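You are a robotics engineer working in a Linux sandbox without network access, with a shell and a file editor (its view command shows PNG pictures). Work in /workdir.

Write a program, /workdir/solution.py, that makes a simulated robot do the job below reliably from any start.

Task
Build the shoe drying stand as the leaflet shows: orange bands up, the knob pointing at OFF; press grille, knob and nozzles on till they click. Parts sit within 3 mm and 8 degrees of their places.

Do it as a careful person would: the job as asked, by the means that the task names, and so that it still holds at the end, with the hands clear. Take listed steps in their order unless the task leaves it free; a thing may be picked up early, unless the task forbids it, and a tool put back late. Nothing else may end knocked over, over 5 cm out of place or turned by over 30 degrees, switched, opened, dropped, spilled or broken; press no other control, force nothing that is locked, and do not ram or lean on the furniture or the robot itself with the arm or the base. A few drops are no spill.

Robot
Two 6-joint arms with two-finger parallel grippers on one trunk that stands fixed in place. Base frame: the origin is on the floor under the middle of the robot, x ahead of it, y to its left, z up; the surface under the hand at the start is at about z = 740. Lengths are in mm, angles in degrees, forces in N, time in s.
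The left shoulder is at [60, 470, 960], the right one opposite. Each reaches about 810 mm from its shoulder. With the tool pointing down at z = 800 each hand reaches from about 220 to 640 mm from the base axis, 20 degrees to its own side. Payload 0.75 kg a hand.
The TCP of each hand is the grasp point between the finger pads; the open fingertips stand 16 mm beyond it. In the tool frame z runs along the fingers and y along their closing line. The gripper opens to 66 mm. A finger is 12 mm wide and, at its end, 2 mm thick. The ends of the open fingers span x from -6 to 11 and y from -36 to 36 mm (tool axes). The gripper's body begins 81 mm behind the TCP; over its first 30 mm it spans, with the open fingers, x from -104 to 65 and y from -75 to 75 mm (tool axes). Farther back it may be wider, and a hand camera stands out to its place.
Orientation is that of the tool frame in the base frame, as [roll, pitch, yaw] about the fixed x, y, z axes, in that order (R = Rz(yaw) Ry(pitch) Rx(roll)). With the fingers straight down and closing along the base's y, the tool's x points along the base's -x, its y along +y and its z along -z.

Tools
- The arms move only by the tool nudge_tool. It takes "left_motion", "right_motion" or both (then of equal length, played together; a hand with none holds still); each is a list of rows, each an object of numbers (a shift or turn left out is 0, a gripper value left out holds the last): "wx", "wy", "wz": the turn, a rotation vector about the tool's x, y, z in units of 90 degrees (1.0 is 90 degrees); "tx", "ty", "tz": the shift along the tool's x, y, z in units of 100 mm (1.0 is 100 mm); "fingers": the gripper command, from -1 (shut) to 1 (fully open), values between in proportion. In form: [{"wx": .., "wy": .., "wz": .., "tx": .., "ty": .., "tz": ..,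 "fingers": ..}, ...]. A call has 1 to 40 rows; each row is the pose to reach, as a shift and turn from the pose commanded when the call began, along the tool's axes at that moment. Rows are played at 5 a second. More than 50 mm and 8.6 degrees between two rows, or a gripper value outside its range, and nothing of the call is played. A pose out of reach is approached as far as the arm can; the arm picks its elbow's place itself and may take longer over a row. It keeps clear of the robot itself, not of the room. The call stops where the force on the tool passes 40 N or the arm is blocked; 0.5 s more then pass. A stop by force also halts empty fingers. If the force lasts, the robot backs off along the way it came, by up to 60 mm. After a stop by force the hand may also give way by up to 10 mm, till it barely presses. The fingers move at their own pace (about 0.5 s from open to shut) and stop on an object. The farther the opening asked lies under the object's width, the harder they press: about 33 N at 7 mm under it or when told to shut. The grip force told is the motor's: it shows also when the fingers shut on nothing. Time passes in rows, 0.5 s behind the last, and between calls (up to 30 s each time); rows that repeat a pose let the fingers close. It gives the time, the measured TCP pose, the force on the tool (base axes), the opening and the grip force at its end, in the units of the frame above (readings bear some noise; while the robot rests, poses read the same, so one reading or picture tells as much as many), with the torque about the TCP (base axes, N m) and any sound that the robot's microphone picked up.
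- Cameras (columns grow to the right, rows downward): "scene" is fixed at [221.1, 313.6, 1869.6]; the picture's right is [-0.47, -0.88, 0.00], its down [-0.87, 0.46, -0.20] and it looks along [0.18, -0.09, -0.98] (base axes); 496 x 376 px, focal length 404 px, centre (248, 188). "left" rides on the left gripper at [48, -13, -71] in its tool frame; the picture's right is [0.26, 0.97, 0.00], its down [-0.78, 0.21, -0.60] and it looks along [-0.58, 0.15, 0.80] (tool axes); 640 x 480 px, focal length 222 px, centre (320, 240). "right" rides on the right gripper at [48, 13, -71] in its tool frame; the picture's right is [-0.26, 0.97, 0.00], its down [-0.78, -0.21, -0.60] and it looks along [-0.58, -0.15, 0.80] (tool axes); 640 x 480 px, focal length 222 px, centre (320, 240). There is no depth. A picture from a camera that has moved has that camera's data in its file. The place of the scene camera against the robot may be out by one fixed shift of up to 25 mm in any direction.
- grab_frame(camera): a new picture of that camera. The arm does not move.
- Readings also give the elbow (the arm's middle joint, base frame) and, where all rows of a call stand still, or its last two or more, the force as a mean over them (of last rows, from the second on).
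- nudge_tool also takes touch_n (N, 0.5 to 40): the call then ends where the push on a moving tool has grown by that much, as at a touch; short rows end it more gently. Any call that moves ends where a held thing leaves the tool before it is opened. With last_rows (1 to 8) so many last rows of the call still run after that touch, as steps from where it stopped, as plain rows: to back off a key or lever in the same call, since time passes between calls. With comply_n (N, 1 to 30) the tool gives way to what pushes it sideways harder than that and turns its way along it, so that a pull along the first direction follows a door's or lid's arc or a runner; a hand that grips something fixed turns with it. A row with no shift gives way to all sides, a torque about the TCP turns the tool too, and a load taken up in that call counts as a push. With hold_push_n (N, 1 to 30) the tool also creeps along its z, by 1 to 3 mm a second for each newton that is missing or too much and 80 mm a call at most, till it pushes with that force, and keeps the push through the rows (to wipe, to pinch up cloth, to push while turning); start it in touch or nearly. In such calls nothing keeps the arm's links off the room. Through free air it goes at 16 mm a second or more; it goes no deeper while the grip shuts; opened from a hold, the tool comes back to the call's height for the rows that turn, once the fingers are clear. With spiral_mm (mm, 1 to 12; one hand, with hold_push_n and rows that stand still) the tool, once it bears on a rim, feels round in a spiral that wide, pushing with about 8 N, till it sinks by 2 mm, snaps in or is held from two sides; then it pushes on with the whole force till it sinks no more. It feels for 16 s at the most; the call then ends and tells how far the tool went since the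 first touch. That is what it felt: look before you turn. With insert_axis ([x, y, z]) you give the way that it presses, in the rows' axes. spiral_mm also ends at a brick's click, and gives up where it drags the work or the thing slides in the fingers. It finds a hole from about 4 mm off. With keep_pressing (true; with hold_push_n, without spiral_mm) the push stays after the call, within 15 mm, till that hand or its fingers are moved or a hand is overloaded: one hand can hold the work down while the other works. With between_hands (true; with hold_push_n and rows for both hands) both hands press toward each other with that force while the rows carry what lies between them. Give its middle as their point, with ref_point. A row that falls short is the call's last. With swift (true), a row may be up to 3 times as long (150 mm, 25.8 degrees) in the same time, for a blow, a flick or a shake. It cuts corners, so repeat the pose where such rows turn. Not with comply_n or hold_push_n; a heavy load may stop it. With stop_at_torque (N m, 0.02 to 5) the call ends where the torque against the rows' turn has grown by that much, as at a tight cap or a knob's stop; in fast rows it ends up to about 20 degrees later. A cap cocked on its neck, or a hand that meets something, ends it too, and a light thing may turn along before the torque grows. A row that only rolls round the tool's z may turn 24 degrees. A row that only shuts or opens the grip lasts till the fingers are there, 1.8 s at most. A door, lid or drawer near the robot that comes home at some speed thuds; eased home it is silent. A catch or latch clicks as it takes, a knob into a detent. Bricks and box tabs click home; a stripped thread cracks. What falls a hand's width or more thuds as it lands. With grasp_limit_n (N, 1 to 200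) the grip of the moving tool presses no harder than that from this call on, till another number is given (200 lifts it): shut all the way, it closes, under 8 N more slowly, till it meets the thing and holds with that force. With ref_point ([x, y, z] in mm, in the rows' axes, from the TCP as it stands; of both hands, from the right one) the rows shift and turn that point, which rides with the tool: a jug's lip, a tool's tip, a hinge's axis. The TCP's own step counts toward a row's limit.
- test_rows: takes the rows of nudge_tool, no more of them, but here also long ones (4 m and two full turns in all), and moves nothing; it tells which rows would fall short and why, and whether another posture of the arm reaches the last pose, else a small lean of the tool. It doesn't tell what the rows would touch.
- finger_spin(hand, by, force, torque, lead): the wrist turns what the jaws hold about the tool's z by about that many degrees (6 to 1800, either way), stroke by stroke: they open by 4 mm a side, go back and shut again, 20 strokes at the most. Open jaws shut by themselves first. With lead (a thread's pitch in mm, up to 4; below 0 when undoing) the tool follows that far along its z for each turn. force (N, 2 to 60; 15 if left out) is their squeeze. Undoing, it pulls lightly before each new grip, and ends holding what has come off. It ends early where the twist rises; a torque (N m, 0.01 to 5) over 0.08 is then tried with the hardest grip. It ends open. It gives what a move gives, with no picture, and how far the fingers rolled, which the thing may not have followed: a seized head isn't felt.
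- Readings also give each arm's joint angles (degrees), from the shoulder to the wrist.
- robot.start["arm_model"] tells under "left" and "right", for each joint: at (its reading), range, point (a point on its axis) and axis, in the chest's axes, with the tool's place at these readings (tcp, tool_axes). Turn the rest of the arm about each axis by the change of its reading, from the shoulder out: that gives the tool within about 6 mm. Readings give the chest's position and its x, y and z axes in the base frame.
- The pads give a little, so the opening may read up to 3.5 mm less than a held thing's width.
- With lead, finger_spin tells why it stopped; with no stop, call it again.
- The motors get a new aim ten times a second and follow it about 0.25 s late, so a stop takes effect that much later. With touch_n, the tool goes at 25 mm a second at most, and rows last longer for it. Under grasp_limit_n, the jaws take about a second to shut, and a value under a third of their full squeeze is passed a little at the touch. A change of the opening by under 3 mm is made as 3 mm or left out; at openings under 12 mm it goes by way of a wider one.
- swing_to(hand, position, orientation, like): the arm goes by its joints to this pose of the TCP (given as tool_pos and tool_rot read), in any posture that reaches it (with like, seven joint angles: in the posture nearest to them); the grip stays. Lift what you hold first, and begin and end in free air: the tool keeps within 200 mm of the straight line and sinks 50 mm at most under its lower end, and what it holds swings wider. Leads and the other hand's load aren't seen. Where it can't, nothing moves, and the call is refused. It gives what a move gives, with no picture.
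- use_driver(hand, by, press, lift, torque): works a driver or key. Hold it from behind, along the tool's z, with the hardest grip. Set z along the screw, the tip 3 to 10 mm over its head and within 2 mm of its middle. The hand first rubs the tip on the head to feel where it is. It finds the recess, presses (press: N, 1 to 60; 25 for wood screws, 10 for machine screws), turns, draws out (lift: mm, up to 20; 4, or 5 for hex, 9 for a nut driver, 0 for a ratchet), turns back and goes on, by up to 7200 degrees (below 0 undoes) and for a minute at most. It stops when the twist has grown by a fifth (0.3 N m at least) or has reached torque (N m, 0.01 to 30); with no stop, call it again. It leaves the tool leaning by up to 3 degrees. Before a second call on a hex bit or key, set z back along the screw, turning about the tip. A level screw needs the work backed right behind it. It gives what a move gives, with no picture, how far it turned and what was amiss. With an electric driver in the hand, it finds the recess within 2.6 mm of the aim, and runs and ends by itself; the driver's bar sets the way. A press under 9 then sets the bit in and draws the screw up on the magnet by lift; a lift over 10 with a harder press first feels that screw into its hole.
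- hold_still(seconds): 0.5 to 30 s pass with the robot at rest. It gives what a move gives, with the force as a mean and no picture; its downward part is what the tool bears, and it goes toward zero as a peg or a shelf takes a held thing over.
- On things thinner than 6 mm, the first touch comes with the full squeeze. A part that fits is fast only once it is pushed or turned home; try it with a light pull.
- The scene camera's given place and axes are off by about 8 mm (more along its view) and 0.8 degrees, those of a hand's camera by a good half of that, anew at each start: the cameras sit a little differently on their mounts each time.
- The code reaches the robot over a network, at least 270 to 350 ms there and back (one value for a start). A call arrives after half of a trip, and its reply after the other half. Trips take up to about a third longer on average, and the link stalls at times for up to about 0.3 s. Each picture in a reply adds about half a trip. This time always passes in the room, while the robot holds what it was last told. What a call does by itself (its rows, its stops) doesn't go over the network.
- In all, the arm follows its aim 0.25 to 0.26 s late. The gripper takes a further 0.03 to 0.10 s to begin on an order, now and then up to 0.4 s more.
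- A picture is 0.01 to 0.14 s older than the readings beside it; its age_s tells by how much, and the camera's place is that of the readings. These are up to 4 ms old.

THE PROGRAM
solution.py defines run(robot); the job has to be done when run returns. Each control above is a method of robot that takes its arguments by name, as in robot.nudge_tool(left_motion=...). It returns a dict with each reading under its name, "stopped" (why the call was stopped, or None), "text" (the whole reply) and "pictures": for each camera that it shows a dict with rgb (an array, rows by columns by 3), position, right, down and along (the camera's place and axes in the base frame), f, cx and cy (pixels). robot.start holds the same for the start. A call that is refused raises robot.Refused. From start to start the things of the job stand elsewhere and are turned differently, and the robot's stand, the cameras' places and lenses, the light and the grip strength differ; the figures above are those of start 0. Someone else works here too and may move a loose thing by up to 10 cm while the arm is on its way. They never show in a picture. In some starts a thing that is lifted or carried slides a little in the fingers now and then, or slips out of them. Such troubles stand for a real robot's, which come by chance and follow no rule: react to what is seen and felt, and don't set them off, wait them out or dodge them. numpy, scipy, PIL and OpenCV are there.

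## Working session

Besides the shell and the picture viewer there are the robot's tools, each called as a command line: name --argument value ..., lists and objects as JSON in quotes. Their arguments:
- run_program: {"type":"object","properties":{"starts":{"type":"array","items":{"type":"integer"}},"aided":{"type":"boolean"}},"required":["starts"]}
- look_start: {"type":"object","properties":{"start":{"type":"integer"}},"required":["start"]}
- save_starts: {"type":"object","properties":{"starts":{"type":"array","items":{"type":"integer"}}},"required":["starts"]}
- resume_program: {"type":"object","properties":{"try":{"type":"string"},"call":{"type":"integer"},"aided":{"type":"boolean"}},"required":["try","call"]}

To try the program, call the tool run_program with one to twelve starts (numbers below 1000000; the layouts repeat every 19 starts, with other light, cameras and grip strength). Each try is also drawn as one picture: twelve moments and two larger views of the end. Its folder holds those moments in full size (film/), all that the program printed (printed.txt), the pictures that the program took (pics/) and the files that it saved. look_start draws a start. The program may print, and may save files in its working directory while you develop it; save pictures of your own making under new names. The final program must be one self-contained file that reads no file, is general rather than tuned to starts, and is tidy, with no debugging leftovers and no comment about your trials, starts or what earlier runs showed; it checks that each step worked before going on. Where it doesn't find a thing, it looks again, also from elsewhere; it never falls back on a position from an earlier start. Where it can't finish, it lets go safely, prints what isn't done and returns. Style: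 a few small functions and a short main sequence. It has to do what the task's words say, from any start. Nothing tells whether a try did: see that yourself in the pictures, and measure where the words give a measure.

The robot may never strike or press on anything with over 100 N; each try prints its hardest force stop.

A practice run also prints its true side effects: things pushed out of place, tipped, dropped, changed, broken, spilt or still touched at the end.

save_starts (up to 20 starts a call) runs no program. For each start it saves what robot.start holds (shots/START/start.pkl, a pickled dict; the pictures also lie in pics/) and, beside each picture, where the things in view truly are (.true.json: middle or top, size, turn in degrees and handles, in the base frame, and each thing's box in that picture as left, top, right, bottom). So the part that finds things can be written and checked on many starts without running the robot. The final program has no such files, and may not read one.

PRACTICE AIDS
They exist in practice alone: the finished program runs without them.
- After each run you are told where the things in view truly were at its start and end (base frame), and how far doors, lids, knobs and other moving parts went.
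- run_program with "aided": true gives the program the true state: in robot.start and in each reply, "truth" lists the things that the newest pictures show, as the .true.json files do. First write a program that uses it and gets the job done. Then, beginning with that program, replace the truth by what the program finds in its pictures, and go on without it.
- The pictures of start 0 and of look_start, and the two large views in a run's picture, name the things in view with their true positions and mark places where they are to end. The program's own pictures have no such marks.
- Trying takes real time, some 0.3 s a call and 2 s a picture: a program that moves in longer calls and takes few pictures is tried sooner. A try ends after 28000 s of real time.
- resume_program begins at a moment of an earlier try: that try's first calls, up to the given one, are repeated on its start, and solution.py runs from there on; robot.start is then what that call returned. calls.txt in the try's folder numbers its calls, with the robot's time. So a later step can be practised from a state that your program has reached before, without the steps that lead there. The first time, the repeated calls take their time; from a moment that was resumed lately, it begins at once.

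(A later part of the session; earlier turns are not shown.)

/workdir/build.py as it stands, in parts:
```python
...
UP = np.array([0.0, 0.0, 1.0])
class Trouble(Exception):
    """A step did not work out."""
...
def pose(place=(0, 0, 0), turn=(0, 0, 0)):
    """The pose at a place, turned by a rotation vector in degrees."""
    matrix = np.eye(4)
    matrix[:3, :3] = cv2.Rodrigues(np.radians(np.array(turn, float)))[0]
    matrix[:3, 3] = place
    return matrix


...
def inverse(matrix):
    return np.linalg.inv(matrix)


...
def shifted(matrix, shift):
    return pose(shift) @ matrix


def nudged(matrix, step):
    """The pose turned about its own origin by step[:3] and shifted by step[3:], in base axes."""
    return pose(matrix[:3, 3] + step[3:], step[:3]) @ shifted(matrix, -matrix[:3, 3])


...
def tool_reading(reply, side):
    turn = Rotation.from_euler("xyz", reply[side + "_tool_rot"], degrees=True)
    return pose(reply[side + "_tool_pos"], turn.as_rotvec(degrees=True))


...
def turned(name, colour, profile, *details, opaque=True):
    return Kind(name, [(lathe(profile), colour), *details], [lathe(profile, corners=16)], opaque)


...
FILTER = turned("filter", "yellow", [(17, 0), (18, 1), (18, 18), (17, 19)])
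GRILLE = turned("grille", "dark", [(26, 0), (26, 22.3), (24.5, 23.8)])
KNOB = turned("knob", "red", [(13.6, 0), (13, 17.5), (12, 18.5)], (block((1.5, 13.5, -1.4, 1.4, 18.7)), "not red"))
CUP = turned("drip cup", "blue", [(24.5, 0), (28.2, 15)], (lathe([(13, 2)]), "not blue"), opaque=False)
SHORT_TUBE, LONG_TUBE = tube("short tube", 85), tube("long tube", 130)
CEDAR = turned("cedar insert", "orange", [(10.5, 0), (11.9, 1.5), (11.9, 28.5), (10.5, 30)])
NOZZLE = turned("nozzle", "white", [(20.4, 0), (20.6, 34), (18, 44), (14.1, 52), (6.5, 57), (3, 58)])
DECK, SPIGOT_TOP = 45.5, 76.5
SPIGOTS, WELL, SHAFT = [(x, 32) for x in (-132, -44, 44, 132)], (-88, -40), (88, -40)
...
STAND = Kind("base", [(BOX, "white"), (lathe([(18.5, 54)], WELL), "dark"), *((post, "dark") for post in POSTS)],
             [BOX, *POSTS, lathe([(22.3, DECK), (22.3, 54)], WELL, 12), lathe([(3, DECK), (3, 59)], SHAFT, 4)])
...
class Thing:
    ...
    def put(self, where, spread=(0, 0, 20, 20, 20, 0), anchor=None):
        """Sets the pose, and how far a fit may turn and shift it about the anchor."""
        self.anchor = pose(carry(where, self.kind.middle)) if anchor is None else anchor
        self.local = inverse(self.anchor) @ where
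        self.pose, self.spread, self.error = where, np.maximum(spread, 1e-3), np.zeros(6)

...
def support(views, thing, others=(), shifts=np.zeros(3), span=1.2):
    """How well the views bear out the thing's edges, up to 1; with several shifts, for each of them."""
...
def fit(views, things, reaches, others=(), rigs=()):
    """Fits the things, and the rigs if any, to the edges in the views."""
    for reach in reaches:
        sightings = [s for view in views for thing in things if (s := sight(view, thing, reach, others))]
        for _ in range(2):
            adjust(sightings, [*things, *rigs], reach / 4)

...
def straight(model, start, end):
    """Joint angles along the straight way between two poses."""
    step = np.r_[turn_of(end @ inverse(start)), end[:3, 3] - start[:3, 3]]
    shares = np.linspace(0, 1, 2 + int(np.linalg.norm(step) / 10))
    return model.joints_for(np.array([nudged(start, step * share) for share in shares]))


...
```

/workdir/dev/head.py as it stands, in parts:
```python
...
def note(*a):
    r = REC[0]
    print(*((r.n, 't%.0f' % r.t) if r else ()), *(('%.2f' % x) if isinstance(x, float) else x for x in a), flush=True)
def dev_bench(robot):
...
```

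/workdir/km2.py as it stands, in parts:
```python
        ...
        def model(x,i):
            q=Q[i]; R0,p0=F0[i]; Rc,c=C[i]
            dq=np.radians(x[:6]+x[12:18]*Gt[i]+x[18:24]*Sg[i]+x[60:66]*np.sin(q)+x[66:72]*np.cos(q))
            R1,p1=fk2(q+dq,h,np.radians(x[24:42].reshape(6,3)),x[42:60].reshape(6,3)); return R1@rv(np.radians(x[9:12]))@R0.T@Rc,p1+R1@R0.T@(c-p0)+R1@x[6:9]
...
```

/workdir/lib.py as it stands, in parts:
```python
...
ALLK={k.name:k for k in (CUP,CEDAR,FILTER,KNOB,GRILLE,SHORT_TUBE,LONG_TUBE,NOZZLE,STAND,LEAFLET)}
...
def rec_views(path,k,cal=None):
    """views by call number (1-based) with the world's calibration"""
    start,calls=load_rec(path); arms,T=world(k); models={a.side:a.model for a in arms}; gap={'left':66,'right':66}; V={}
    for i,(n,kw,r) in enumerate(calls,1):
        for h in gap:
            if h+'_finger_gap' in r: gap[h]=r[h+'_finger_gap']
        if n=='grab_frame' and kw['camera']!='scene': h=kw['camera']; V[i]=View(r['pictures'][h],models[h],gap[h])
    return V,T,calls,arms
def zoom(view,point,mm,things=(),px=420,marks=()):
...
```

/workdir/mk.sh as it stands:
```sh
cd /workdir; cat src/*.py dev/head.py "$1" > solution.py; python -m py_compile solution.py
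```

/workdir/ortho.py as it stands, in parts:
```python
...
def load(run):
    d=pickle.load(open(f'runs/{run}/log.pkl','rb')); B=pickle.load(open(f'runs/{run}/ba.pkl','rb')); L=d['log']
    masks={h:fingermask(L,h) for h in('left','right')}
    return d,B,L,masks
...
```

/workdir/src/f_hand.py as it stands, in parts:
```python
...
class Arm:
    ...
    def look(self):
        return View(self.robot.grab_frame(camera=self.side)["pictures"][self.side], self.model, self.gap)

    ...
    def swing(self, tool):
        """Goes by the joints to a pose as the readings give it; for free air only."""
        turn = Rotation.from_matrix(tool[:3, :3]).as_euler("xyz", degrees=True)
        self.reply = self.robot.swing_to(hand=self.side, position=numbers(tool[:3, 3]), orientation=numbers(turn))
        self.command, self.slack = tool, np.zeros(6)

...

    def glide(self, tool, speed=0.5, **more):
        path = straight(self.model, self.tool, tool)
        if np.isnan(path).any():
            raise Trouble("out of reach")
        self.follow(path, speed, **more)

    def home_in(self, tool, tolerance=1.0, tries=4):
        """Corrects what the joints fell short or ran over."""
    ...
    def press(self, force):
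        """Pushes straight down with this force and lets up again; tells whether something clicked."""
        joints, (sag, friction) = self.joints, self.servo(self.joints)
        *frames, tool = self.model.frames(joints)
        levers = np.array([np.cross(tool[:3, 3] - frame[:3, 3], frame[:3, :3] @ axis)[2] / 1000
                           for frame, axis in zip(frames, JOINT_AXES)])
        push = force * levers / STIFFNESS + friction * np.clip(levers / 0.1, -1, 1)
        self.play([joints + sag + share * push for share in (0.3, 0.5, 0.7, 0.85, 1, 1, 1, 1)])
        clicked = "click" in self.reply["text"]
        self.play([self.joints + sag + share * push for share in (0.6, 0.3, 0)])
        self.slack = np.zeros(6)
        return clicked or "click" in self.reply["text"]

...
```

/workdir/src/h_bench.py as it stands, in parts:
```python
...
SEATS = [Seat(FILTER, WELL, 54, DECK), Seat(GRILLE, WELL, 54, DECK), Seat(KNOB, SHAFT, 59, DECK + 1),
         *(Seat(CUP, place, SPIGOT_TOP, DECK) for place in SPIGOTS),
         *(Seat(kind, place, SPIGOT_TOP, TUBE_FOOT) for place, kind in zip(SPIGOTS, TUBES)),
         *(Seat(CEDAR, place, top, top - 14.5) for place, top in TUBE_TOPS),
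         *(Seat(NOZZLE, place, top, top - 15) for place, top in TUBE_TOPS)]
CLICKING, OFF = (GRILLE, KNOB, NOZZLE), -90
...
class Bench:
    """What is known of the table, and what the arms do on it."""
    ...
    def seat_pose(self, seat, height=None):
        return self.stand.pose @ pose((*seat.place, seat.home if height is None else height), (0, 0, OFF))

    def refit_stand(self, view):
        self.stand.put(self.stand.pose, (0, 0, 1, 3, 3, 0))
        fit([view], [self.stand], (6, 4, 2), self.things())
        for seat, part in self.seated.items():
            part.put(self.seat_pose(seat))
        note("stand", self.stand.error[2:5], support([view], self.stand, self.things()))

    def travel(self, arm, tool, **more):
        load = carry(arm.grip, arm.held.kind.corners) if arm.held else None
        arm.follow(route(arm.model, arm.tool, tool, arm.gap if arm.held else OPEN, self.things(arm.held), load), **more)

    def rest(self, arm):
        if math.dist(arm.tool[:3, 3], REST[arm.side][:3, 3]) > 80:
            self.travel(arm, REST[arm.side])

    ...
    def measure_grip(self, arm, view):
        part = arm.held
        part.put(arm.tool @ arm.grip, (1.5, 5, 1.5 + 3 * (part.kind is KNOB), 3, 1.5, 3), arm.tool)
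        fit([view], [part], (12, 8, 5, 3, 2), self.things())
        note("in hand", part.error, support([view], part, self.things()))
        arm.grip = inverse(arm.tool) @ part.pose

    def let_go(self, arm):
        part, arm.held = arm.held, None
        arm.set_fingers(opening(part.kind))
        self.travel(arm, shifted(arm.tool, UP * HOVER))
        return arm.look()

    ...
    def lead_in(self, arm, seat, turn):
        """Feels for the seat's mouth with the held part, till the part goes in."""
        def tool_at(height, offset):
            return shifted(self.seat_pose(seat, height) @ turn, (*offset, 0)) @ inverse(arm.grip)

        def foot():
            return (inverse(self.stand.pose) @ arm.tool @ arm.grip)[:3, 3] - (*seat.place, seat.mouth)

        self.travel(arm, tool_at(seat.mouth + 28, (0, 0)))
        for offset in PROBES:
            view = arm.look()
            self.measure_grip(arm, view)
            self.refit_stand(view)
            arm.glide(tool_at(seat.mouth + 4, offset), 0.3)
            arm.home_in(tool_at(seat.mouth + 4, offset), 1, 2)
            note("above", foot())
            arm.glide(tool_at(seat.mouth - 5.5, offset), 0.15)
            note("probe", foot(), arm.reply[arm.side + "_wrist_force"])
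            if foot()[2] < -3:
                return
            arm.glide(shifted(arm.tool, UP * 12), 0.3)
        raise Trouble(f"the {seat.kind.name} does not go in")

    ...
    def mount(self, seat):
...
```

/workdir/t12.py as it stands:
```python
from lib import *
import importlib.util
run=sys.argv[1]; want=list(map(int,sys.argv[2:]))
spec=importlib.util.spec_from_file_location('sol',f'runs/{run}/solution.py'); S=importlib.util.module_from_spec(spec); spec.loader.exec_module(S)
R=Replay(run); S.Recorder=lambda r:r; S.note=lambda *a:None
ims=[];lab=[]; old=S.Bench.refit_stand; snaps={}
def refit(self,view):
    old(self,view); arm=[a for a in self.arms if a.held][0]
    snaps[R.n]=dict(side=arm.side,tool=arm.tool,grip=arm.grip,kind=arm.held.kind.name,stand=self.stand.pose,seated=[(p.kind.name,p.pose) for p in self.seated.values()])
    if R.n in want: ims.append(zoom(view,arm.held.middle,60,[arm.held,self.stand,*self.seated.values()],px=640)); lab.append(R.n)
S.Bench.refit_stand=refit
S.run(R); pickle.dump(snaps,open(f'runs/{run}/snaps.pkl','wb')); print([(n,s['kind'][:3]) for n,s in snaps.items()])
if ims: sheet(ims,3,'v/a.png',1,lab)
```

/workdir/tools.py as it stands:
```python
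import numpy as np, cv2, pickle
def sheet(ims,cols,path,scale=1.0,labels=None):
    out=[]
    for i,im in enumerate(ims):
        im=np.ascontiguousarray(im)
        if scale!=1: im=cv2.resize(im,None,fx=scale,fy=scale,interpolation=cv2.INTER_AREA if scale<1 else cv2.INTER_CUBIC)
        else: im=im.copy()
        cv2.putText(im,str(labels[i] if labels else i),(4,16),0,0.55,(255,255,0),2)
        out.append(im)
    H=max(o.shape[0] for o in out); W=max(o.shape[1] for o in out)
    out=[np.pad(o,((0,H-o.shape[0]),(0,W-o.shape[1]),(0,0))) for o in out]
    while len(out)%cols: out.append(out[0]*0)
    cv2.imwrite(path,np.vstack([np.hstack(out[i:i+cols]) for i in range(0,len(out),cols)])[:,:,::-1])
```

View /workdir/start0/pics/000_scene.png

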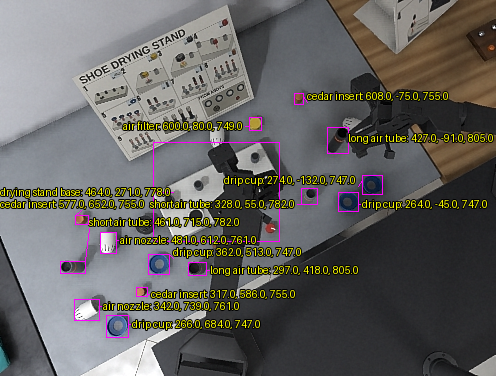

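```bash
cd /workdir && python - <<'E'
import re
s=open('src/f_hand.py').read()
s=s.replace('''        clicked = "click" in self.reply["text"]
''','''        clicked = "snap" in self.reply["text"]
''').replace('return clicked or "click" in self.reply["text"]','return clicked or "snap" in self.reply["text"]')
s=s.replace('''    def glide(self, tool, speed=0.5, **more):
        path = straight(self.model, self.tool, tool)
''','''    def glide(self, *tools, speed=0.5, **more):
        """Moves straight from pose to pose."""
        path = np.concatenate([straight(self.model, *leg) for leg in zip((self.tool, *tools), tools)])
''')
open('src/f_hand.py','w').write(s)
s=open('src/h_bench.py').read()
s=re.sub(r'arm\.glide\((.*), (0\.\d+)\)\n',r'arm.glide(\1, speed=\2)\n',s)
s=s.replace('top - 15)','top - 17.5)')
open('src/h_bench.py','w').write(s)
E
cat > dev/e5.py <<'E'
TILTS = {FILTER: 8, GRILLE: 9, KNOB: 18, CUP: 10, SHORT_TUBE: 10, LONG_TUBE: 10, CEDAR: 10, NOZZLE: 11}
def lead_in(self, arm, seat, turn):
    kind = seat.kind
    way = (arm.model.shoulder - self.seat_pose(seat))[:3, 3] * (1, 1, 0); way /= np.linalg.norm(way); side = np.cross(UP, way)
    sign = -1 if kind in (FILTER, CEDAR) else 1
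    def tool_at(height, tilt, bias, off=(0, 0)):
        foot = self.seat_pose(seat, seat.mouth + height) @ turn
        return nudged(foot, np.r_[tilt * TILTS[kind] * side, (sign * bias + off[0]) * way + off[1] * side]) @ inverse(arm.grip)
    def foot():
        d = (arm.tool @ arm.grip - self.seat_pose(seat, seat.mouth))[:3, 3]
        return np.array([d @ way, d @ side, d[2]]).round(1)
    self.travel(arm, tool_at(28, 1, 3))
    offs = [(0, 0), (0, 1.5), (0, -1.5), (0, 3), (0, -3), (1.5, 0), (-1.5, 0), (3, 0), (-3, 0)] if kind in CLICKING else []
    for i, off in enumerate(offs + [(0, 0)] * 4):
        view = arm.look()
        self.measure_grip(arm, view)
        self.refit_stand(view)
        arm.glide(tool_at(7, 1, 3, off), speed=0.3)
        a = foot()
        arm.home_in(tool_at(7, 1, 3, off), 1.5, 1)
        b = foot()
        arm.glide(tool_at(0, 1, 2.5, off), tool_at(-3.5, 1, 0, off), speed=0.1)
        c = foot()
        arm.glide(tool_at(-5, 0.5, -0.5, off), tool_at(-6.5, 0, 0, off), speed=0.2)
        d = foot()
        note("HOOK", kind.name, off, a, b, c, d, arm.reply[arm.side + "_wrist_force"], 'IN' if d[2] < -2.5 else 'FAIL')
        if i >= len(offs) and d[2] < -2.5: return
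        arm.glide(shifted(arm.tool, UP * 14), tool_at(20, 1, 3), speed=0.4)
    raise Trouble('no')
Bench.lead_in = lead_in
def run(robot):
    b = dev_bench(robot)
    for i in (1, 2, 7, 11, 15, 10, 14, 18):
        try: b.mount(SEATS[i])
        except Trouble as e:
            note('TROUBLE', e)
            for a in b.arms:
                if a.held:
                    p = a.held; p.put(a.tool @ a.grip); b.loose.remove(p); b.seated[SEATS[i]] = p; b.let_go(a); a.swing(tool_reading(a.reply, a.side))
    for a in b.arms: b.rest(a)
    print('\n' * 3000)
E
bash mk.sh dev/e5.py; grep -n "glide" src/h_bench.py
```

```text
62:        arm.glide(shifted(tool, UP * 25))
64:        arm.glide(tool, speed=0.3)
90:        arm.glide(shifted(where @ inverse(arm.grip), -UP), speed=0.25)
110:            arm.glide(tool_at(seat.mouth + 4, offset), speed=0.3)
113:            arm.glide(tool_at(seat.mouth - 5.5, offset), speed=0.15)
117:            arm.glide(shifted(arm.tool, UP * 12), speed=0.3)
124:        arm.glide(shifted(arm.tool, -UP * proud()), speed=0.2)
```

run_program --starts '[0,1]'

```text
start 0: the program ran to its end; ended at 735 s after 330 calls; force stops 0; side effects: none; picture: runs/013_start0/film.png
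truly, at the start (base frame, mm): drying stand base middle [464.0, 271.0, 778.0], turned -91.0 degrees; drip cup middle [362.0, 513.0, 747.0], turned -163.0 degrees; short air tube middle [328.0, 55.0, 782.0], turned -122.0 degrees; cedar insert middle [317.0, 586.0, 755.0], turned -146.0 degrees; drip cup middle [264.0, -45.0, 747.0], turned 151.0 degrees; short air tube middle [461.0, 715.0, 782.0], turned -129.0 degrees; cedar insert middle [577.0, 652.0, 755.0], turned -171.0 degrees; drip cup middle [266.0, 684.0, 747.0], turned -121.0 degrees; long air tube middle [427.0, -91.0, 805.0], turned 32.0 degrees; cedar insert middle [331.0, 346.0, 755.0], turned 2.0 degrees; drip cup middle [274.0, -132.0, 747.0], turned 106.0 degrees; long air tube middle [297.0, 418.0, 805.0], turned -107.0 degrees; cedar insert middle [608.0, -75.0, 755.0], turned 172.0 degrees; air filter middle [600.0, 80.0, 749.0], turned -178.0 degrees; air nozzle middle [342.0, 739.0, 761.0], turned 91.0 degrees; air nozzle middle [481.0, 612.0, 761.0], turned 152.0 degrees
truly, at the end (base frame, mm): drying stand base middle [464.0, 271.0, 778.0], turned -91.0 degrees; drip cup middle [362.0, 513.0, 747.0], turned -163.0 degrees; short air tube middle [328.0, 55.0, 782.0], turned -122.0 degrees; drip cup middle [264.0, -45.0, 747.0], turned 151.0 degrees; short air tube middle [499.0, 402.0, 828.0], turned 134.0 degrees; drip cup middle [266.0, 684.0, 747.0], turned -121.0 degrees; long air tube middle [427.0, -91.0, 805.0], turned 32.0 degrees; cedar insert middle [331.0, 346.0, 755.0], turned 2.0 degrees; drip cup middle [274.0, -132.0, 747.0], turned 106.0 degrees; long air tube middle [493.0, 138.0, 851.0], turned 100.0 degrees; cedar insert middle [608.0, -75.0, 755.0], turned 172.0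 degrees; air filter middle [600.0, 80.0, 749.0], turned -178.0 degrees; air nozzle middle [499.0, 402.0, 882.0], turned -100.0 degrees; air nozzle middle [494.0, 138.0, 927.0], turned -170.0 degrees; air nozzle middle [609.0, 202.0, 761.0], turned 154.0 degrees; air nozzle middle [456.0, -172.0, 761.0], turned 41.0 degrees

start 1: the program ran to its end; ended at 741 s after 318 calls; force stops 0; side effects: none; picture: runs/013_start1/film.png
truly, at the start (base frame, mm): drying stand base middle [525.0, 140.0, 778.0], turned -89.0 degrees; drip cup middle [334.0, 626.0, 747.0], turned -149.0 degrees; short air tube middle [674.0, 64.0, 782.0], turned 48.0 degrees; cedar insert middle [406.0, 352.0, 755.0], turned 61.0 degrees; drip cup middle [559.0, -155.0, 747.0], turned -91.0 degrees; short air tube middle [550.0, 355.0, 782.0], turned 125.0 degrees; cedar insert middle [407.0, 106.0, 755.0], turned -161.0 degrees; drip cup middle [327.0, 236.0, 747.0], turned -109.0 degrees; long air tube middle [294.0, -112.0, 805.0], turned 98.0 degrees; cedar insert middle [336.0, 3.0, 755.0], turned -63.0 degrees; drip cup middle [327.0, -185.0, 747.0], turned 28.0 degrees; long air tube middle [552.0, 443.0, 805.0], turned -166.0 degrees; cedar insert middle [497.0, -237.0, 755.0], turned 123.0 degrees; air filter middle [300.0, 79.0, 749.0], turned 102.0 degrees; air nozzle middle [468.0, 421.0, 761.0], turned -148.0 degrees; air nozzle middle [536.0, 516.0, 761.0], turned -131.0 degrees
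truly, at the end (base frame, mm): drying stand base middle [525.0, 140.0, 778.0], turned -89.0 degrees; short air tube middle [674.0, 64.0, 782.0], turned 48.0 degrees; drip cup middle [559.0, -155.0, 747.0], turned -91.0 degrees; short air tube middle [554.0, 273.0, 828.0], turned 99.0 degrees; drip cup middle [327.0, 236.0, 747.0], turned -109.0 degrees; long air tube middle [294.0, -112.0, 805.0], turned 98.0 degrees; cedar insert middle [336.0, 3.0, 755.0], turned -63.0 degrees; drip cup middle [327.0, -185.0, 747.0], turned 28.0 degrees; long air tube middle [560.0, 8.0, 851.0], turned -120.0 degrees; cedar insert middle [497.0, -237.0, 755.0], turned 123.0 degrees; air filter middle [300.0, 79.0, 749.0], turned 102.0 degrees; air nozzle middle [560.0, 4.0, 937.0], turned 109.0 degrees; air nozzle middle [546.0, 263.0, 894.0], turned -118.0 degrees; air nozzle middle [617.0, -254.0, 761.0], turned -109.0 degrees; air nozzle middle [423.0, -174.0, 761.0], turned -176.0 degrees; filter grille middle [400.0, 448.0, 752.0], turned 38.0 degrees
```

```bash
cd /workdir && for k in 0 1; do echo == $k; grep -E "HOOK|TROUBLE|pressed|=====" runs/013_start$k/printed.txt | sed 's/  */ /g; s/HOOK //' | cut -c1-140; done
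```

```text
== 0
2 t4 ===== grille left True 0.25 0.00 0.00
12 t33 grille (0, 0) [2.6 0.5 6.8] [2.6 0.5 6.8] [-0. 0.2 -3.7] [-0.4 -0. -6.7] [-7.1, 2.1, 3.4] IN
17 t43 grille (0, 1.5) [2.5 1. 7.7] [2.5 1. 7.7] [-0.6 0.3 -3.3] [-0.5 0.1 -6.2] [-8.1, 2.8, 3.0] IN
22 t53 grille (0, -1.5) [ 1.7 -0.9 7.9] [ 1.7 -0.9 7.9] [-0.1 -1. -3.7] [-0.2 -0.6 -6.4] [-7.9, 1.8, 1.8] IN
27 t63 grille (0, 3) [2.4 3.1 7.8] [2.4 3.1 7.8] [2. 3.3 0.2] [ 1.2 2.3 -1.5] [-14.2, 6.4, 17.0] FAIL
32 t74 grille (0, -3) [ 2.2 -3.8 7.8] [ 2.2 -3.8 7.8] [ 0.9 -4.8 -1.1] [-1.4 -4.2 -2. ] [-9.4, 3.5, 10.5] FAIL
37 t84 grille (1.5, 0) [4.5 0.7 7.1] [4.5 0.7 7.1] [ 3. 0.1 -0.8] [ 0.8 0.3 -6.1] [-5.6, 1.9, 1.3] IN
42 t94 grille (-1.5, 0) [ 1.2 -0.1 6.8] [ 1.2 -0.1 6.8] [-0.4 -0.4 -4.3] [-0.4 0.2 -6.5] [-9.8, 3.2, 5.6] IN
47 t104 grille (3, 0) [5.2 0.5 7.4] [5.2 0.5 7.4] [ 4.6 -0.2 -0.7] [ 0.3 -0.5 -4.8] [-3.4, 2.1, 0.5] IN
52 t114 grille (-3, 0) [-0.6 -1.2 6.8] [-0.6 -1.2 6.8] [-1.3 -0.7 -4.7] [-1.1 -0.5 -5.8] [-10.8, 4.0, 6.2] IN
57 t124 grille (0, 0) [1.9 0. 6.7] [1.9 0. 6.7] [ 0.8 -0.4 -2.1] [-0.7 0.1 -6.2] [-6.2, 3.2, 0.7] IN
60 t129 pressed 18 False 1.97
62 t133 pressed 26 True 0.60
65 t137 ===== knob left True 0.01 0.00 0.00
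75 t161 knob (0, 0) [ 3. -0.1 5.6] [ 3. -0.1 5.6] [ 3.2 0.4 -1. ] [-2.5 0.9 -0.6] [-7.6, 5.3, 8.3] FAIL
80 t174 knob (0, 1.5) [2.9 1.4 6.9] [2.9 1.4 6.9] [1.3 1.5 0. ] [-2.9 2.1 -0.5] [-6.0, 4.8, 6.8] FAIL
85 t186 knob (0, -1.5) [ 2.8 -1.6 7.9] [ 2.8 -1.6 7.9] [ 0.9 -1.1 -3.6] [ 0.4 -0.8 -7.1] [-6.5, 6.1, 0.7] IN
90 t198 knob (0, 3) [2.9 3.5 7.7] [2.9 3.5 7.7] [ 2.4 3.3 -0.3] [-0.3 5. -1.2] [-9.5, 7.7, 8.8] FAIL
95 t211 knob (0, -3) [ 3. -2.5 7.8] [ 3. -2.5 7.8] [ 1.6 -3.3 -0.6] [-3.6 -3.5 -1. ] [-4.6, 3.4, 7.4] FAIL
100 t223 knob (1.5, 0) [ 4.1 -0.4 7.5] [ 4.1 -0.4 7.5] [ 2. -1.1 -1.5] [ 0.7 -1.1 -5.1] [-5.7, 5.6, 1.9] IN
105 t235 knob (-1.5, 0) [ 1.8 -0.2 7.4] [ 1.8 -0.2 7.4] [ 0.8 -1.3 -3.6] [ 0.3 -1.3 -6.9] [-8.2, 5.7, 1.8] IN
111 t248 knob (3, 0) [ 5.7 -1.3 8.3] [ 5.8 -0.6 6.2] [ 2.9 -0.4 -0.9] [ 1.3 -1.3 -5.9] [-5.0, 3.3, 0.5] IN
116 t260 knob (-3, 0) [ 0.1 -0.3 6.8] [ 0.1 -0.3 6.8] [-0.4 1.4 -0.3] [-1.7 2. -1.9] [-11.9, 8.8, 10.8] FAIL
122 t275 knob (0, 0) [4.4 0. 4.9] [2.8 0.2 8.7] [ 0.6 -0.9 -3.1] [ 0.3 -0.9 -7.2] [-6.1, 5.2, 1.8] IN
125 t280 pressed 18 True 0.21
128 t284 ===== short tube left True 0.00 0.00 0.00
138 t311 short tube (0, 0) [ 2.6 -0.1 7.6] [ 2.6 -0.1 7.6] [ 1.3 -0.3 -3.7] [ 0.2 -0.6 -6.6] [-8.0, 1.1, 0.7] IN
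141 t317 pressed 5 False -2.16
144 t321 ===== cedar insert left True 0.00 0.00 0.00
154 t345 cedar insert (0, 0) [-3.9 -0.1 7.9] [-3.9 -0.1 7.9] [-0.2 0.1 -3.3] [ 0.3 -0.9 -6.4] [-8.9, 1.9, -0.7] IN
157 t350 pressed 5 False -2.07
160 t354 ===== nozzle left True 0.90 45.00 45.00
170 t384 nozzle (0, 0) [2.5 0.6 6.5] [2.5 0.6 6.5] [-1.3 -0.3 -1.9] [ 0.4 1.1 -6.6] [-7.3, 5.0, 1.1] IN
175 t394 nozzle (0, 1.5) [3.5 1.2 7.2] [3.5 1.2 7.2] [ 0.9 2.1 -0.4] [-0.7 1.8 -2.5] [-8.8, 3.8, 5.5] FAIL
181 t406 nozzle (0, -1.5) [ 4.4 -2.2 7.3] [ 3.7 -1.9 7. ] [-0.1 -0.9 -2.4] [ 0.6 -0.3 -5.8] [-7.2, 3.6, 0.9] IN
187 t418 nozzle (0, 3) [3.8 4.8 6.4] [2.5 3. 7.8] [ 0.5 3.8 -1.2] [ 0.5 3.3 -3.7] [-7.8, 4.0, 4.4] IN
192 t429 nozzle (0, -3) [ 3.3 -1.5 8.2] [ 3.3 -1.5 8.2] [ 0.7 -1.1 -0.1] [-0.2 -0.4 -1.9] [-10.1, 3.4, 7.6] FAIL
197 t440 nozzle (1.5, 0) [4.4 1.5 6.4] [4.4 1.5 6.4] [ 0.8 2.5 -0.5] [ 1.3 2.2 -1.9] [-7.5, 3.5, 6.7] FAIL
202 t450 nozzle (-1.5, 0) [0.9 0.9 6. ] [0.9 0.9 6. ] [-1. 1.5 -2.9] [-0.8 1.4 -6. ] [-6.8, 5.0, 0.5] IN
208 t463 nozzle (3, 0) [5.8 1.7 7.9] [5.6 1.2 7.5] [ 2.1 2.4 -0.4] [ 1.7 2.3 -1.6] [-8.4, 3.4, 8.0] FAIL
214 t475 nozzle (-3, 0) [0.4 1.5 7.5] [ 0.8 -1.2 6.7] [-2.2 -0.1 -0. ] [-3.9 0.9 -2.8] [-7.4, 4.7, 5.6] IN
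219 t485 nozzle (0, 0) [ 3.1 -0.2 6.8] [ 3.1 -0.2 6.8] [-0.7 1.2 -0.7] [-1.2 2.3 -2.4] [-8.2, 3.2, 6.5] FAIL
224 t496 nozzle (0, 0) [2.2 0.7 6.8] [2.2 0.7 6.8] [ 0.4 1. -3.1] [ 0.2 1.4 -6.9] [-7.3, 3.5, 0.6] IN
227 t502 pressed 18 True -4.22
230 t505 ===== long tube left True 0.07 12.00 12.00
240 t534 long tube (0, 0) [ 3.6 -0.3 5.7] [ 3.6 -0.3 5.7] [ 0.5 -0.1 -2.7] [-0.1 -0.5 -5.9] [-7.5, 6.9, -1.0] IN
243 t540 pressed 5 False -1.92
246 t543 ===== cedar insert left True 0.23 12.00 12.00
256 t571 cedar insert (0, 0) [-1.5 0.5 8.1] [-1.5 0.5 8.1] [ 1.2 0.1 -2.3] [ 0.8 -1.1 -6.6] [-8.9, 6.0, -2.0] IN
259 t577 pressed 5 False -4.29
262 t580 ===== nozzle left True 0.99 39.00 51.00
273 t612 nozzle (0, 0) [1.8 1.2 7.2] [2.4 0.1 7.2] [ 0.1 0.5 -3.6] [ 0.6 0.3 -5.9] [-5.2, 7.2, 0.2] IN
279 t624 nozzle (0, 1.5) [2.2 3.6 7.6] [2. 3.1 6. ] [-0.9 2.1 -0.8] [-0.9 2. -3.2] [-5.2, 6.3, 1.7] IN
284 t635 nozzle (0, -1.5) [ 3.5 -1.4 9. ] [ 3.5 -1.4 9. ] [-0.9 -0.5 -1.8] [-0.8 0. -3.3] [-4.9, 6.4, 2.7] IN
289 t646 nozzle (0, 3) [3.1 2.8 7.6] [3.1 2.8 7.6] [ 0.6 3.9 -0.2] [-1.8 3. -2.2] [-4.6, 6.9, 3.3] FAIL
295 t657 nozzle (0, -3) [ 2.3 -1.7 8.4] [ 3.2 -2.9 6.3] [-0.8 -2. -0.4] [-1. -1.8 -2.3] [-6.3, 6.4, 2.2] FAIL
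300 t668 nozzle (1.5, 0) [4.6 1.4 8.6] [4.6 1.4 8.6] [ 2.7 0.6 -4.3] [ 0.5 -0.2 -3.4] [-3.6, 5.2, 2.6] IN
305 t679 nozzle (-1.5, 0) [2.3 0.4 8. ] [2.3 0.4 8. ] [-1.2 1. -3. ] [-1.1 1.5 -5.8] [-4.8, 6.6, 0.5] IN
310 t690 nozzle (3, 0) [5.4 1.2 8.1] [5.4 1.2 8.1] [ 3.8 0.7 -2.7] [ 2.7 0.4 -3.2] [-4.1, 6.5, 1.4] IN
315 t700 nozzle (-3, 0) [0.4 0.9 6.2] [0.4 0.9 6.2] [-3. 0.7 0.8] [-3.6 1.2 -2.6] [-4.6, 7.5, 2.1] IN
321 t712 nozzle (0, 0) [3.4 1.3 8.9] [2.9 0.3 6.1] [ 1.3 0.7 -2.6] [-0. -0.2 -3.5] [-4.5, 6.6, 2.2] IN
324 t718 pressed 18 False 1.89
326 t722 pressed 26 True -4.25
== 1
2 t5 ===== grille left True 0.25 0.00 0.00
7 t16 TROUBLE the fingers missed the grille
7 t16 ===== knob right False 2.11 12.00 12.00
19 t47 ===== knob left True 0.39 12.00 12.00
32 t85 knob (0, 0) [3.6 0.6 6.6] [3.6 0.6 6.6] [ 1.5 -0.9 -3.3] [ 1.1 -0.9 -5.2] [-11.7, 10.8, 0.6] IN
38 t98 knob (0, 1.5) [2.3 0.1 9.3] [4.5 2.4 5.3] [-0.4 2.4 1. ] [-3.2 2.9 0. ] [-9.4, 7.4, 3.0] FAIL
43 t111 knob (0, -1.5) [ 2.7 -1.9 9.2] [ 2.7 -1.9 9.2] [ 1.6 -1. -0.2] [-1. 0.7 -1.7] [-11.6, 10.0, 4.3] FAIL
48 t125 knob (0, 3) [2.9 3.2 7.8] [2.9 3.2 7.8] [-0.6 2.7 1. ] [-3.6 4. 0. ] [-7.0, 4.9, 3.6] FAIL
54 t138 knob (0, -3) [ 1.4 -3.5 8.5] [ 2.3 -3. 7. ] [ 0.9 -3.3 0.8] [-3. -1.3 0.1] [-8.7, 5.8, 5.5] FAIL
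59 t151 knob (1.5, 0) [ 4.5 -0.6 8.5] [ 4.5 -0.6 8.5] [ 2.2 -1.2 -2.6] [ 1.2 -0.6 -5.7] [-3.0, 4.6, 2.1] IN
65 t164 knob (-1.5, 0) [ 2.6 -1.3 8.5] [1. 1.2 6.3] [-1. 0. 0.7] [-3.9 1.2 -0.4] [-7.5, 4.4, 3.8] FAIL
71 t178 knob (3, 0) [ 4.7 -2. 8.4] [ 6.4 -1. 7. ] [ 3.2 -0.9 -1.6] [ 2.4 -1.1 -5. ] [-7.0, 4.8, 1.3] IN
76 t190 knob (-3, 0) [ 0.3 -0.8 7.2] [ 0.3 -0.8 7.2] [-3.8 0. 0.9] [-5.6 0.4 -0.9] [-7.1, 4.8, 4.8] FAIL
81 t203 knob (0, 0) [2.3 0. 7.9] [2.3 0. 7.9] [ 1.6 -0.7 -0.7] [-0.2 0.6 -1.9] [-11.8, 9.1, 7.4] FAIL
86 t217 knob (0, 0) [ 3. -1. 7.1] [ 3. -1. 7.1] [ 0.3 -1.8 0.8] [-2.2 -0.6 -0.2] [-4.5, 3.3, 2.5] FAIL
91 t229 knob (0, 0) [ 2.3 -0.8 6.9] [ 2.3 -0.8 6.9] [-0.7 -1.4 0.6] [-1.5 -1.3 0. ] [-2.7, 1.3, -2.4] FAIL
96 t241 knob (0, 0) [ 3.5 -1. 7.3] [ 3.5 -1. 7.3] [-0.4 -0.7 -0.1] [-2. -0.3 -0.8] [-1.4, 2.1, -0.9] FAIL
97 t244 TROUBLE no
101 t249 ===== short tube left True 0.01 0.00 0.00
111 t272 short tube (0, 0) [2.8 0. 8.7] [2.8 0. 8.7] [ 0.1 -0.4 -2.6] [-0.3 -0.3 -5.4] [-12.1, 4.6, -0.7] IN
114 t278 pressed 5 False -1.66
117 t282 ===== cedar insert left True 0.12 12.00 12.00
127 t304 cedar insert (0, 0) [-2.8 0.8 7.4] [-2.8 0.8 7.4] [-0.5 -0.6 -2.2] [ 0.8 -0.7 -6. ] [-10.6, 5.9, -0.5] IN
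130 t310 pressed 5 False -3.53
133 t313 ===== nozzle left True 2.28 0.00 90.00
144 t346 nozzle (0, 0) [2.2 1.3 7. ] [2.2 1.3 7. ] [ 0.5 1.1 -3.6] [-0.8 0.6 -6. ] [7.0, -6.7, -5.9] IN
149 t356 nozzle (0, 1.5) [2.9 2. 6.9] [2.9 2. 6.9] [0.9 1.9 0.6] [ 0.1 1. -3.2] [1.4, -1.5, -1.8] IN
154 t367 nozzle (0, -1.5) [ 4.1 -1.1 8.4] [ 4.1 -1.1 8.4] [ 0.8 -0.9 -2.4] [ 0.9 -1.4 -7. ] [5.7, -5.6, -6.1] IN
159 t378 nozzle (0, 3) [2.7 3.2 9.1] [2.7 3.2 9.1] [0. 3.7 0.7] [ 0.3 3.4 -2.4] [5.5, -5.3, -3.3] FAIL
164 t389 nozzle (0, -3) [ 4.3 -3.1 8. ] [ 4.3 -3.1 8. ] [ 0.6 -3.3 -2.8] [ 0.3 -3.5 -6.2] [7.3, -7.2, -6.0] IN
169 t400 nozzle (1.5, 0) [5.5 0.7 7. ] [5.5 0.7 7. ] [ 1.4 -0.5 0.4] [ 0.8 -1.5 -1.6] [4.1, -5.0, -1.9] FAIL
174 t410 nozzle (-1.5, 0) [1.4 0.1 6.6] [1.4 0.1 6.6] [-1.7 0.1 2.8] [-1.3 -0.4 -0.5] [4.0, -5.3, -1.6] FAIL
180 t422 nozzle (3, 0) [ 5.2 -0.9 9.6] [6.6 0.9 6. ] [ 2.7 -2.1 -0.2] [1.1 0.6 1.6] [6.0, -6.8, -0.9] FAIL
185 t433 nozzle (-3, 0) [0.2 0.3 8.4] [0.2 0.3 8.4] [-3.2 0.6 5.7] [-4. -1.4 1.6] [5.0, -4.9, -0.1] FAIL
190 t444 nozzle (0, 0) [3.1 0.2 8.4] [3.1 0.2 8.4] [ 0.3 -0.9 3.2] [-0.3 -1. 0.5] [4.7, -5.0, -1.4] FAIL
195 t454 nozzle (0, 0) [2.6 0.5 8.3] [2.6 0.5 8.3] [ 0.6 -0.6 2.5] [-0.2 -0.7 -0.1] [6.2, -6.5, -1.4] FAIL
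200 t465 nozzle (0, 0) [2.7 0.1 7.3] [2.7 0.1 7.3] [0. 0.2 2.9] [-1. -0.5 0.6] [4.9, -7.4, -0.5] FAIL
205 t476 nozzle (0, 0) [ 3.7 -0. 9.2] [ 3.7 -0. 9.2] [-0.6 -0.9 3.7] [ 0.3 -1. 0.6] [-0.9, 0.8, 1.7] FAIL
206 t479 TROUBLE no
210 t484 ===== long tube left True 0.93 45.00 45.00
221 t520 long tube (0, 0) [3.3 1.5 6.7] [3.3 1.5 6.7] [ 1.4 -0.5 -3.4] [ 0.9 0.8 -5.5] [-11.4, 8.4, -0.2] IN
224 t526 pressed 5 False -3.59
227 t529 ===== cedar insert left True 1.98 51.00 51.00
238 t565 cedar insert (0, 0) [-2.8 0.8 8.9] [-2.8 0.8 8.9] [-0.2 0.6 -3.2] [ 0.8 -0.1 -5.8] [-11.0, 6.7, 0.1] IN
241 t571 pressed 5 False -4.82
244 t574 ===== nozzle left True 1.52 33.00 57.00
256 t611 nozzle (0, 0) [ 3.6 0.4 10.1] [ 3.8 -0.6 4.8] [ 0.5 -0.6 -0.5] [ 0.4 0.5 -4.4] [-9.6, 5.7, 1.8] IN
261 t622 nozzle (0, 1.5) [3.8 2.3 8. ] [3.8 2.3 8. ] [ 1.1 2.1 -1.8] [ 0.7 1.3 -5.8] [-10.5, 6.1, 0.1] IN
267 t634 nozzle (0, -1.5) [ 2.4 -0.2 9.8] [ 2.6 -0.9 7.6] [ 0.8 -1.6 -1.5] [ 0.8 -0.5 -5.6] [-9.0, 4.4, 0.8] IN
273 t646 nozzle (0, 3) [ 2.5 3. 10.4] [3.2 3.6 6.2] [ 0.1 3.8 -3.5] [ 0.8 3.1 -5.3] [-9.6, 6.6, 2.1] IN
279 t658 nozzle (0, -3) [ 3.3 -2.8 9.9] [ 4.3 -2.4 3.3] [ 0.9 -3.8 -1. ] [ 0.8 -2.2 -5.9] [-10.3, 6.1, -0.1] IN
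284 t669 nozzle (1.5, 0) [ 4.8 -0.2 6.8] [ 4.8 -0.2 6.8] [ 2.8 -0.1 -3.3] [ 2.2 2. -6.1] [-9.2, 5.3, 1.0] IN
289 t680 nozzle (-1.5, 0) [ 2.2 -0.4 7.8] [ 2.2 -0.4 7.8] [-0.4 -0.9 -2.4] [-1.2 0.5 -5.4] [-10.3, 6.4, 2.6] IN
295 t692 nozzle (3, 0) [7.5 0.1 5.3] [6.7 0.3 6.6] [ 4.9 0. -3. ] [ 3.8 0.6 -5.7] [-9.7, 5.2, 0.5] IN
301 t704 nozzle (-3, 0) [1.7 0.9 7.7] [-0.2 -0.2 6.1] [-2.7 -0.9 -2.2] [-2.5 -0.2 -6.2] [-10.4, 7.4, -0.8] IN
306 t715 nozzle (0, 0) [2.6 0.2 9.2] [2.6 0.2 9.2] [ 0.5 -1.5 -2.6] [ 0.7 -0. -6.3] [-10.2, 6.3, 0.6] IN
309 t721 pressed 18 False 10.32
311 t725 pressed 26 False 8.96
313 t729 pressed 32 False 2.53
313 t729 TROUBLE the nozzle does not go home
```

```bash
cd /workdir && grep -E "in hand|stand|down|seated" runs/013_start1/printed.txt | sed 's/  */ /g' | awk '$1>133 && ($1<206 || $1>244)' | cut -c1-100; ls runs/013_start1/film; python t12.py 013_start1 140 171 186 201 252 303 2>&1 | tail -1 | cut -c1-600
```

```text
141 t337 in hand [-0.16 3.46 0.71 0.18 1.35 -0.78] -0.36
141 t337 stand [0. 0. 0.] 0.00
146 t348 in hand [-0.27 1.76 -0.88 -0.22 -0.3 -0.66] -0.17
146 t348 stand [0. 0. 0.] 0.00
151 t359 in hand [ 0.11 -0.44 0.38 -0.04 0.06 1.46] -0.22
151 t359 stand [0. 0. 0.] 0.00
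156 t370 in hand [-0.03 0.32 -0.57 -0.88 0.16 0.9 ] -0.24
156 t370 stand [0. 0. 0.] 0.00
161 t381 in hand [ 0.04 -1.69 0.23 0.22 0.94 1.26] -0.14
161 t381 stand [0. 0. 0.] 0.00
166 t392 in hand [-0.02 2.04 0.19 -0.89 0.36 0.21] -0.17
166 t392 stand [0. 0. 0.] 0.00
171 t402 in hand [-0.01 -0.5 -0.33 -1.16 -0.12 0.72] -0.16
171 t402 stand [0. 0. 0.] 0.00
176 t413 in hand [-0.15 0.07 -0.17 -0.62 0.29 -0.54] -0.11
176 t413 stand [0. 0. 0.] 0.00
182 t425 in hand [-0.11 -0.05 0.24 -0.48 0.37 0.65] -0.03
182 t425 stand [0. 0. 0.] 0.00
187 t436 in hand [-0.08 0.9 0.93 0.91 -0.2 0.86] -0.14
187 t436 stand [0. 0. 0.] 0.00
192 t446 in hand [-0.15 -0.08 -0.12 0.68 -0.1 -0.57] -0.11
192 t446 stand [0. 0. 0.] 0.00
197 t457 in hand [ 0.11 1.51 0.91 -0.41 -0.04 -0.44] -0.18
197 t457 stand [0. 0. 0.] 0.00
202 t468 in hand [-0.14 -1.25 -0.03 0.1 0.34 0.25] -0.12
202 t468 stand [0. 0. 0.] 0.00
252 t601 in hand [ 0.52 5.28 -0.87 0.63 0.05 0.83] 0.15
252 t601 stand [0. 0. 0.] 0.00
258 t614 in hand [-0.3 -4.35 0.68 3.04 -0.23 -1.66] 0.19
258 t614 stand [0. 0. 0.] 0.00
263 t625 in hand [-0.15 1.08 0.25 0.24 0.31 0.2 ] 0.15
263 t625 stand [0. 0. 0.] 0.00
269 t637 in hand [-0.11 0.25 0.25 0.35 -0.29 -0.75] 0.16
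269 t637 stand [0. 0. 0.] 0.00
275 t649 in hand [-0.05 -0.68 0.23 0.63 -0.06 -0.04] 0.21
275 t649 stand [0. 0. 0.] 0.00
281 t661 in hand [ 0.11 -1.91 -0. -0.07 0.57 0.14] 0.19
281 t661 stand [0. 0. 0.] 0.00
286 t671 in hand [-0.02 3.82 -0.21 -1.1 -0.23 0.19] 0.17
286 t671 stand [0. 0. 0.] 0.00
291 t682 in hand [ 0.13 -2.28 -0.37 0.23 -0.19 0.83] 0.18
291 t682 stand [0. 0. 0.] 0.00
297 t695 in hand [-0.13 1.21 0.06 -0.04 -0.05 -0.35] 0.17
297 t695 stand [0. 0. 0.] 0.00
303 t706 in hand [-0.25 0.64 0.21 0.26 0.3 -0.54] 0.16
303 t706 stand [0. 0. 0.] 0.00
307 t717 down 11.01 [0.2, 0.0, 7.8]
00_0s.png
01_29s.png
02_75s.png
03_101s.png
04_132s.png
05_170s.png
06_245s.png
07_306s.png
08_381s.png
09_473s.png
10_649s.png
11_741s.png
[(29, 'kno'), (34, 'kno'), (40, 'kno'), (45, 'kno'), (50, 'kno'), (56, 'kno'), (61, 'kno'), (67, 'kno'), (73, 'kno'), (78, 'kno'), (83, 'kno'), (88, 'kno'), (93, 'kno'), (108, 'sho'), (124, 'ced'), (141, 'noz'), (146, 'noz'), (151, 'noz'), (156, 'noz'), (161, 'noz'), (166, 'noz'), (171, 'noz'), (176, 'noz'), (182, 'noz'), (187, 'noz'), (192, 'noz'), (197, 'noz'), (202, 'noz'), (218, 'lon'), (235, 'ced'), (252, 'noz'), (258, 'noz'), (263, 'noz'), (269, 'noz'), (275, 'noz'), (281, 'noz'), (286, 'noz'), (291, 'noz'), (297, 'noz'), (303, 'noz')]
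```

```bash
cd /workdir && cat > t13.py <<'E'
from lib import *
# usage: t13.py run k mm n1 n2 ...
run,k,mm=sys.argv[1],int(sys.argv[2]),float(sys.argv[3]); ims=[];lab=[]
V,T,calls,arms=rec_views(run,k); S=pickle.load(open(f'runs/{run}/snaps.pkl','rb'))
for n in map(int,sys.argv[4:]):
    s=S[n]; p=Thing(ALLK[s['kind']],s['tool']@s['grip']); st=Thing(STAND,s['stand'])
    ims.append(zoom(V[n],p.middle,mm,[p,st]+[Thing(ALLK[a],P) for a,P in s['seated']],px=520)); lab.append(n)
sheet(ims,3,'v/a.png',1,lab)
E
python t13.py 013_start1 1 75 29 141 171 202 252 303
```

```text
(no output)
```

View /workdir/v/a.png

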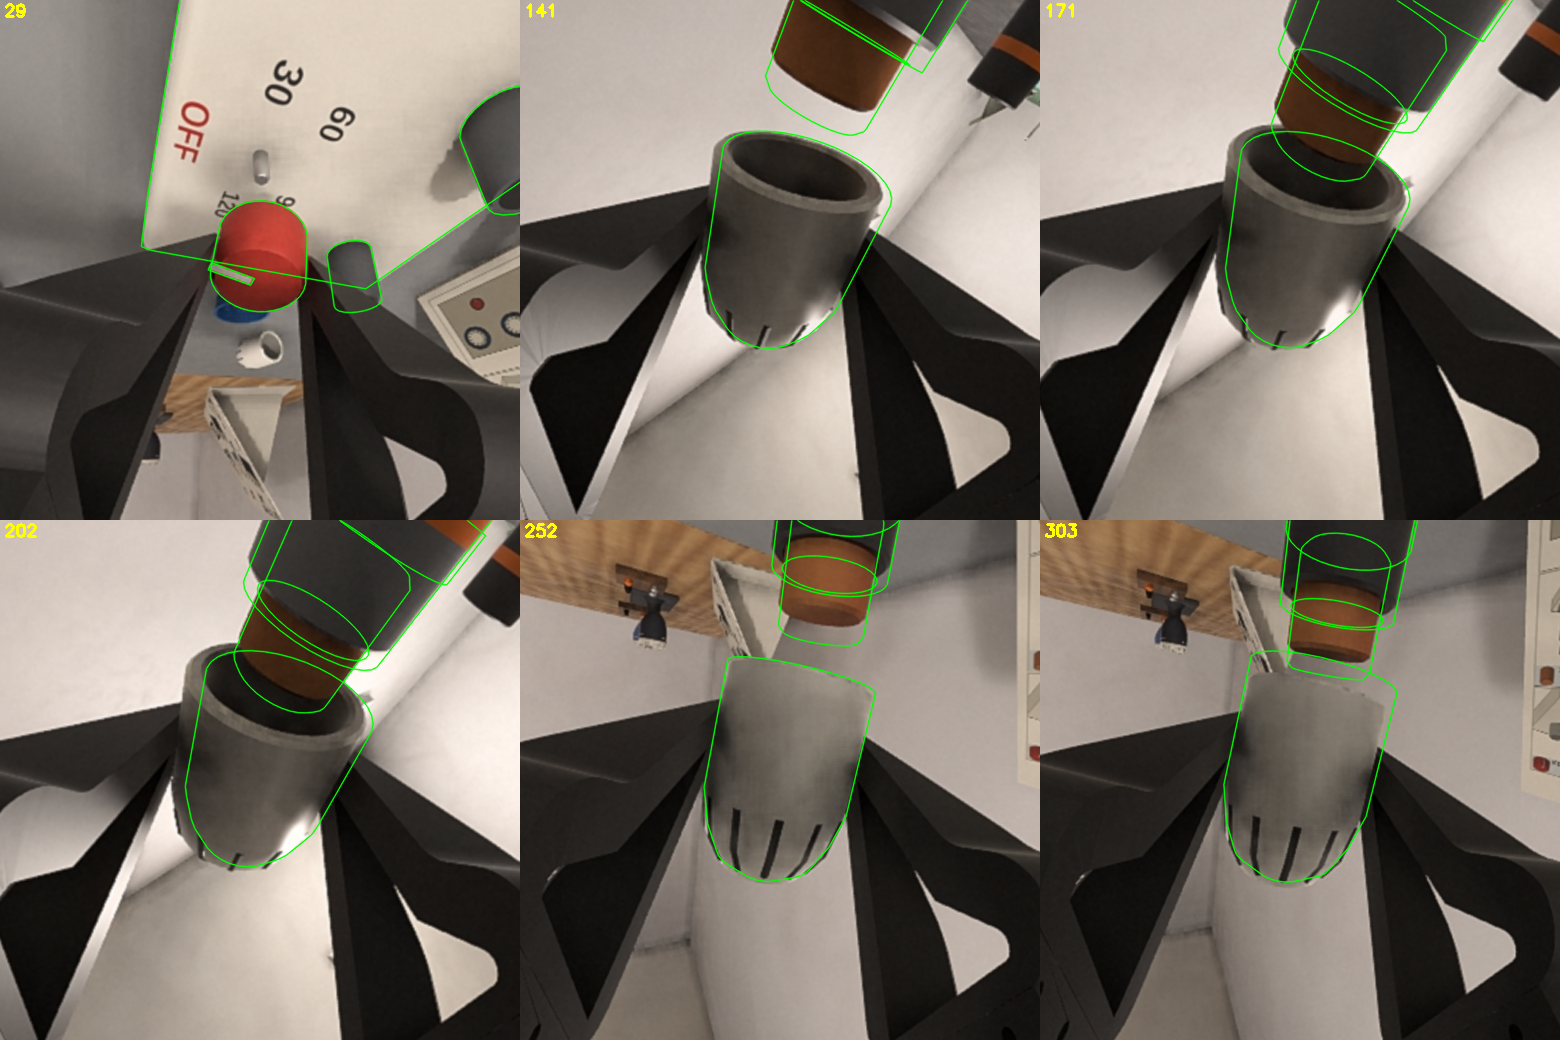

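```bash
cd /workdir && python t12.py 013_start0 >/dev/null; cat > t15.py <<'E'
from lib import *
ims=[]
for run,k in (('013_start0',0),('013_start1',1),('012_start1',1)):
    V,T,calls,arms=rec_views(run,k); S=pickle.load(open(f'runs/{run}/snaps.pkl','rb')); R=[]
    for n,s in S.items():
        if s['kind']!='knob': continue
        p=Thing(KNOB,s['tool']@s['grip']); out=[]
        for r,h in ((3,13.5),):
            K=turned('shaft','dark',[(r,0),(r,h)]); t=Thing(K,s['stand']@pose((*SHAFT,DECK))); t.put(t.pose,(0,0,0,2,2,0))
            fit([V[n]],[t],(3,2,2),[p]); out+=[*(inverse(s['stand'])@t.pose)[:2,3],support([V[n]],t,[p])]
        R.append(out)
        if len(R) in (1,4): ims.append(zoom(V[n],t.middle,16,[t],px=400))
    print(run,np.array(R).T)
sheet(ims,3,'v/a.png',1)
E
python t15.py
```

```text
013_start0 [[ 88.12  88.13  87.93  88.17  88.01  88.19  88.04  88.07  88.32  88.35]
 [-40.13 -40.13 -40.18 -40.06 -40.15 -40.06 -40.09 -40.02 -40.05 -40.03]
 [  0.32   0.43   0.42   0.36   0.32   0.33   0.32   0.29   0.3    0.32]]
013_start1 [[ 88.35  88.34  88.31  88.6   88.49  88.44  88.38  88.38  88.09  88.57  88.4   88.92  88.56]
 [-39.84 -40.01 -39.99 -39.92 -39.82 -39.93 -39.93 -39.89 -39.98 -39.86 -40.05 -39.9  -39.8 ]
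 [  0.35   0.39   0.44   0.3    0.32   0.33   0.43   0.37   0.44   0.41   0.47   0.39   0.49]]
012_start1 [[ 88.06  88.18  88.39  87.97  88.23  88.32  88.25  88.06  88.04  88.37  88.3 ]
 [-40.05 -39.98 -40.02 -40.13 -40.11 -40.06 -40.07 -40.12 -40.2  -40.06 -40.04]
 [  0.41   0.31   0.28   0.38   0.17   0.38   0.28   0.31   0.37   0.22   0.36]]
```

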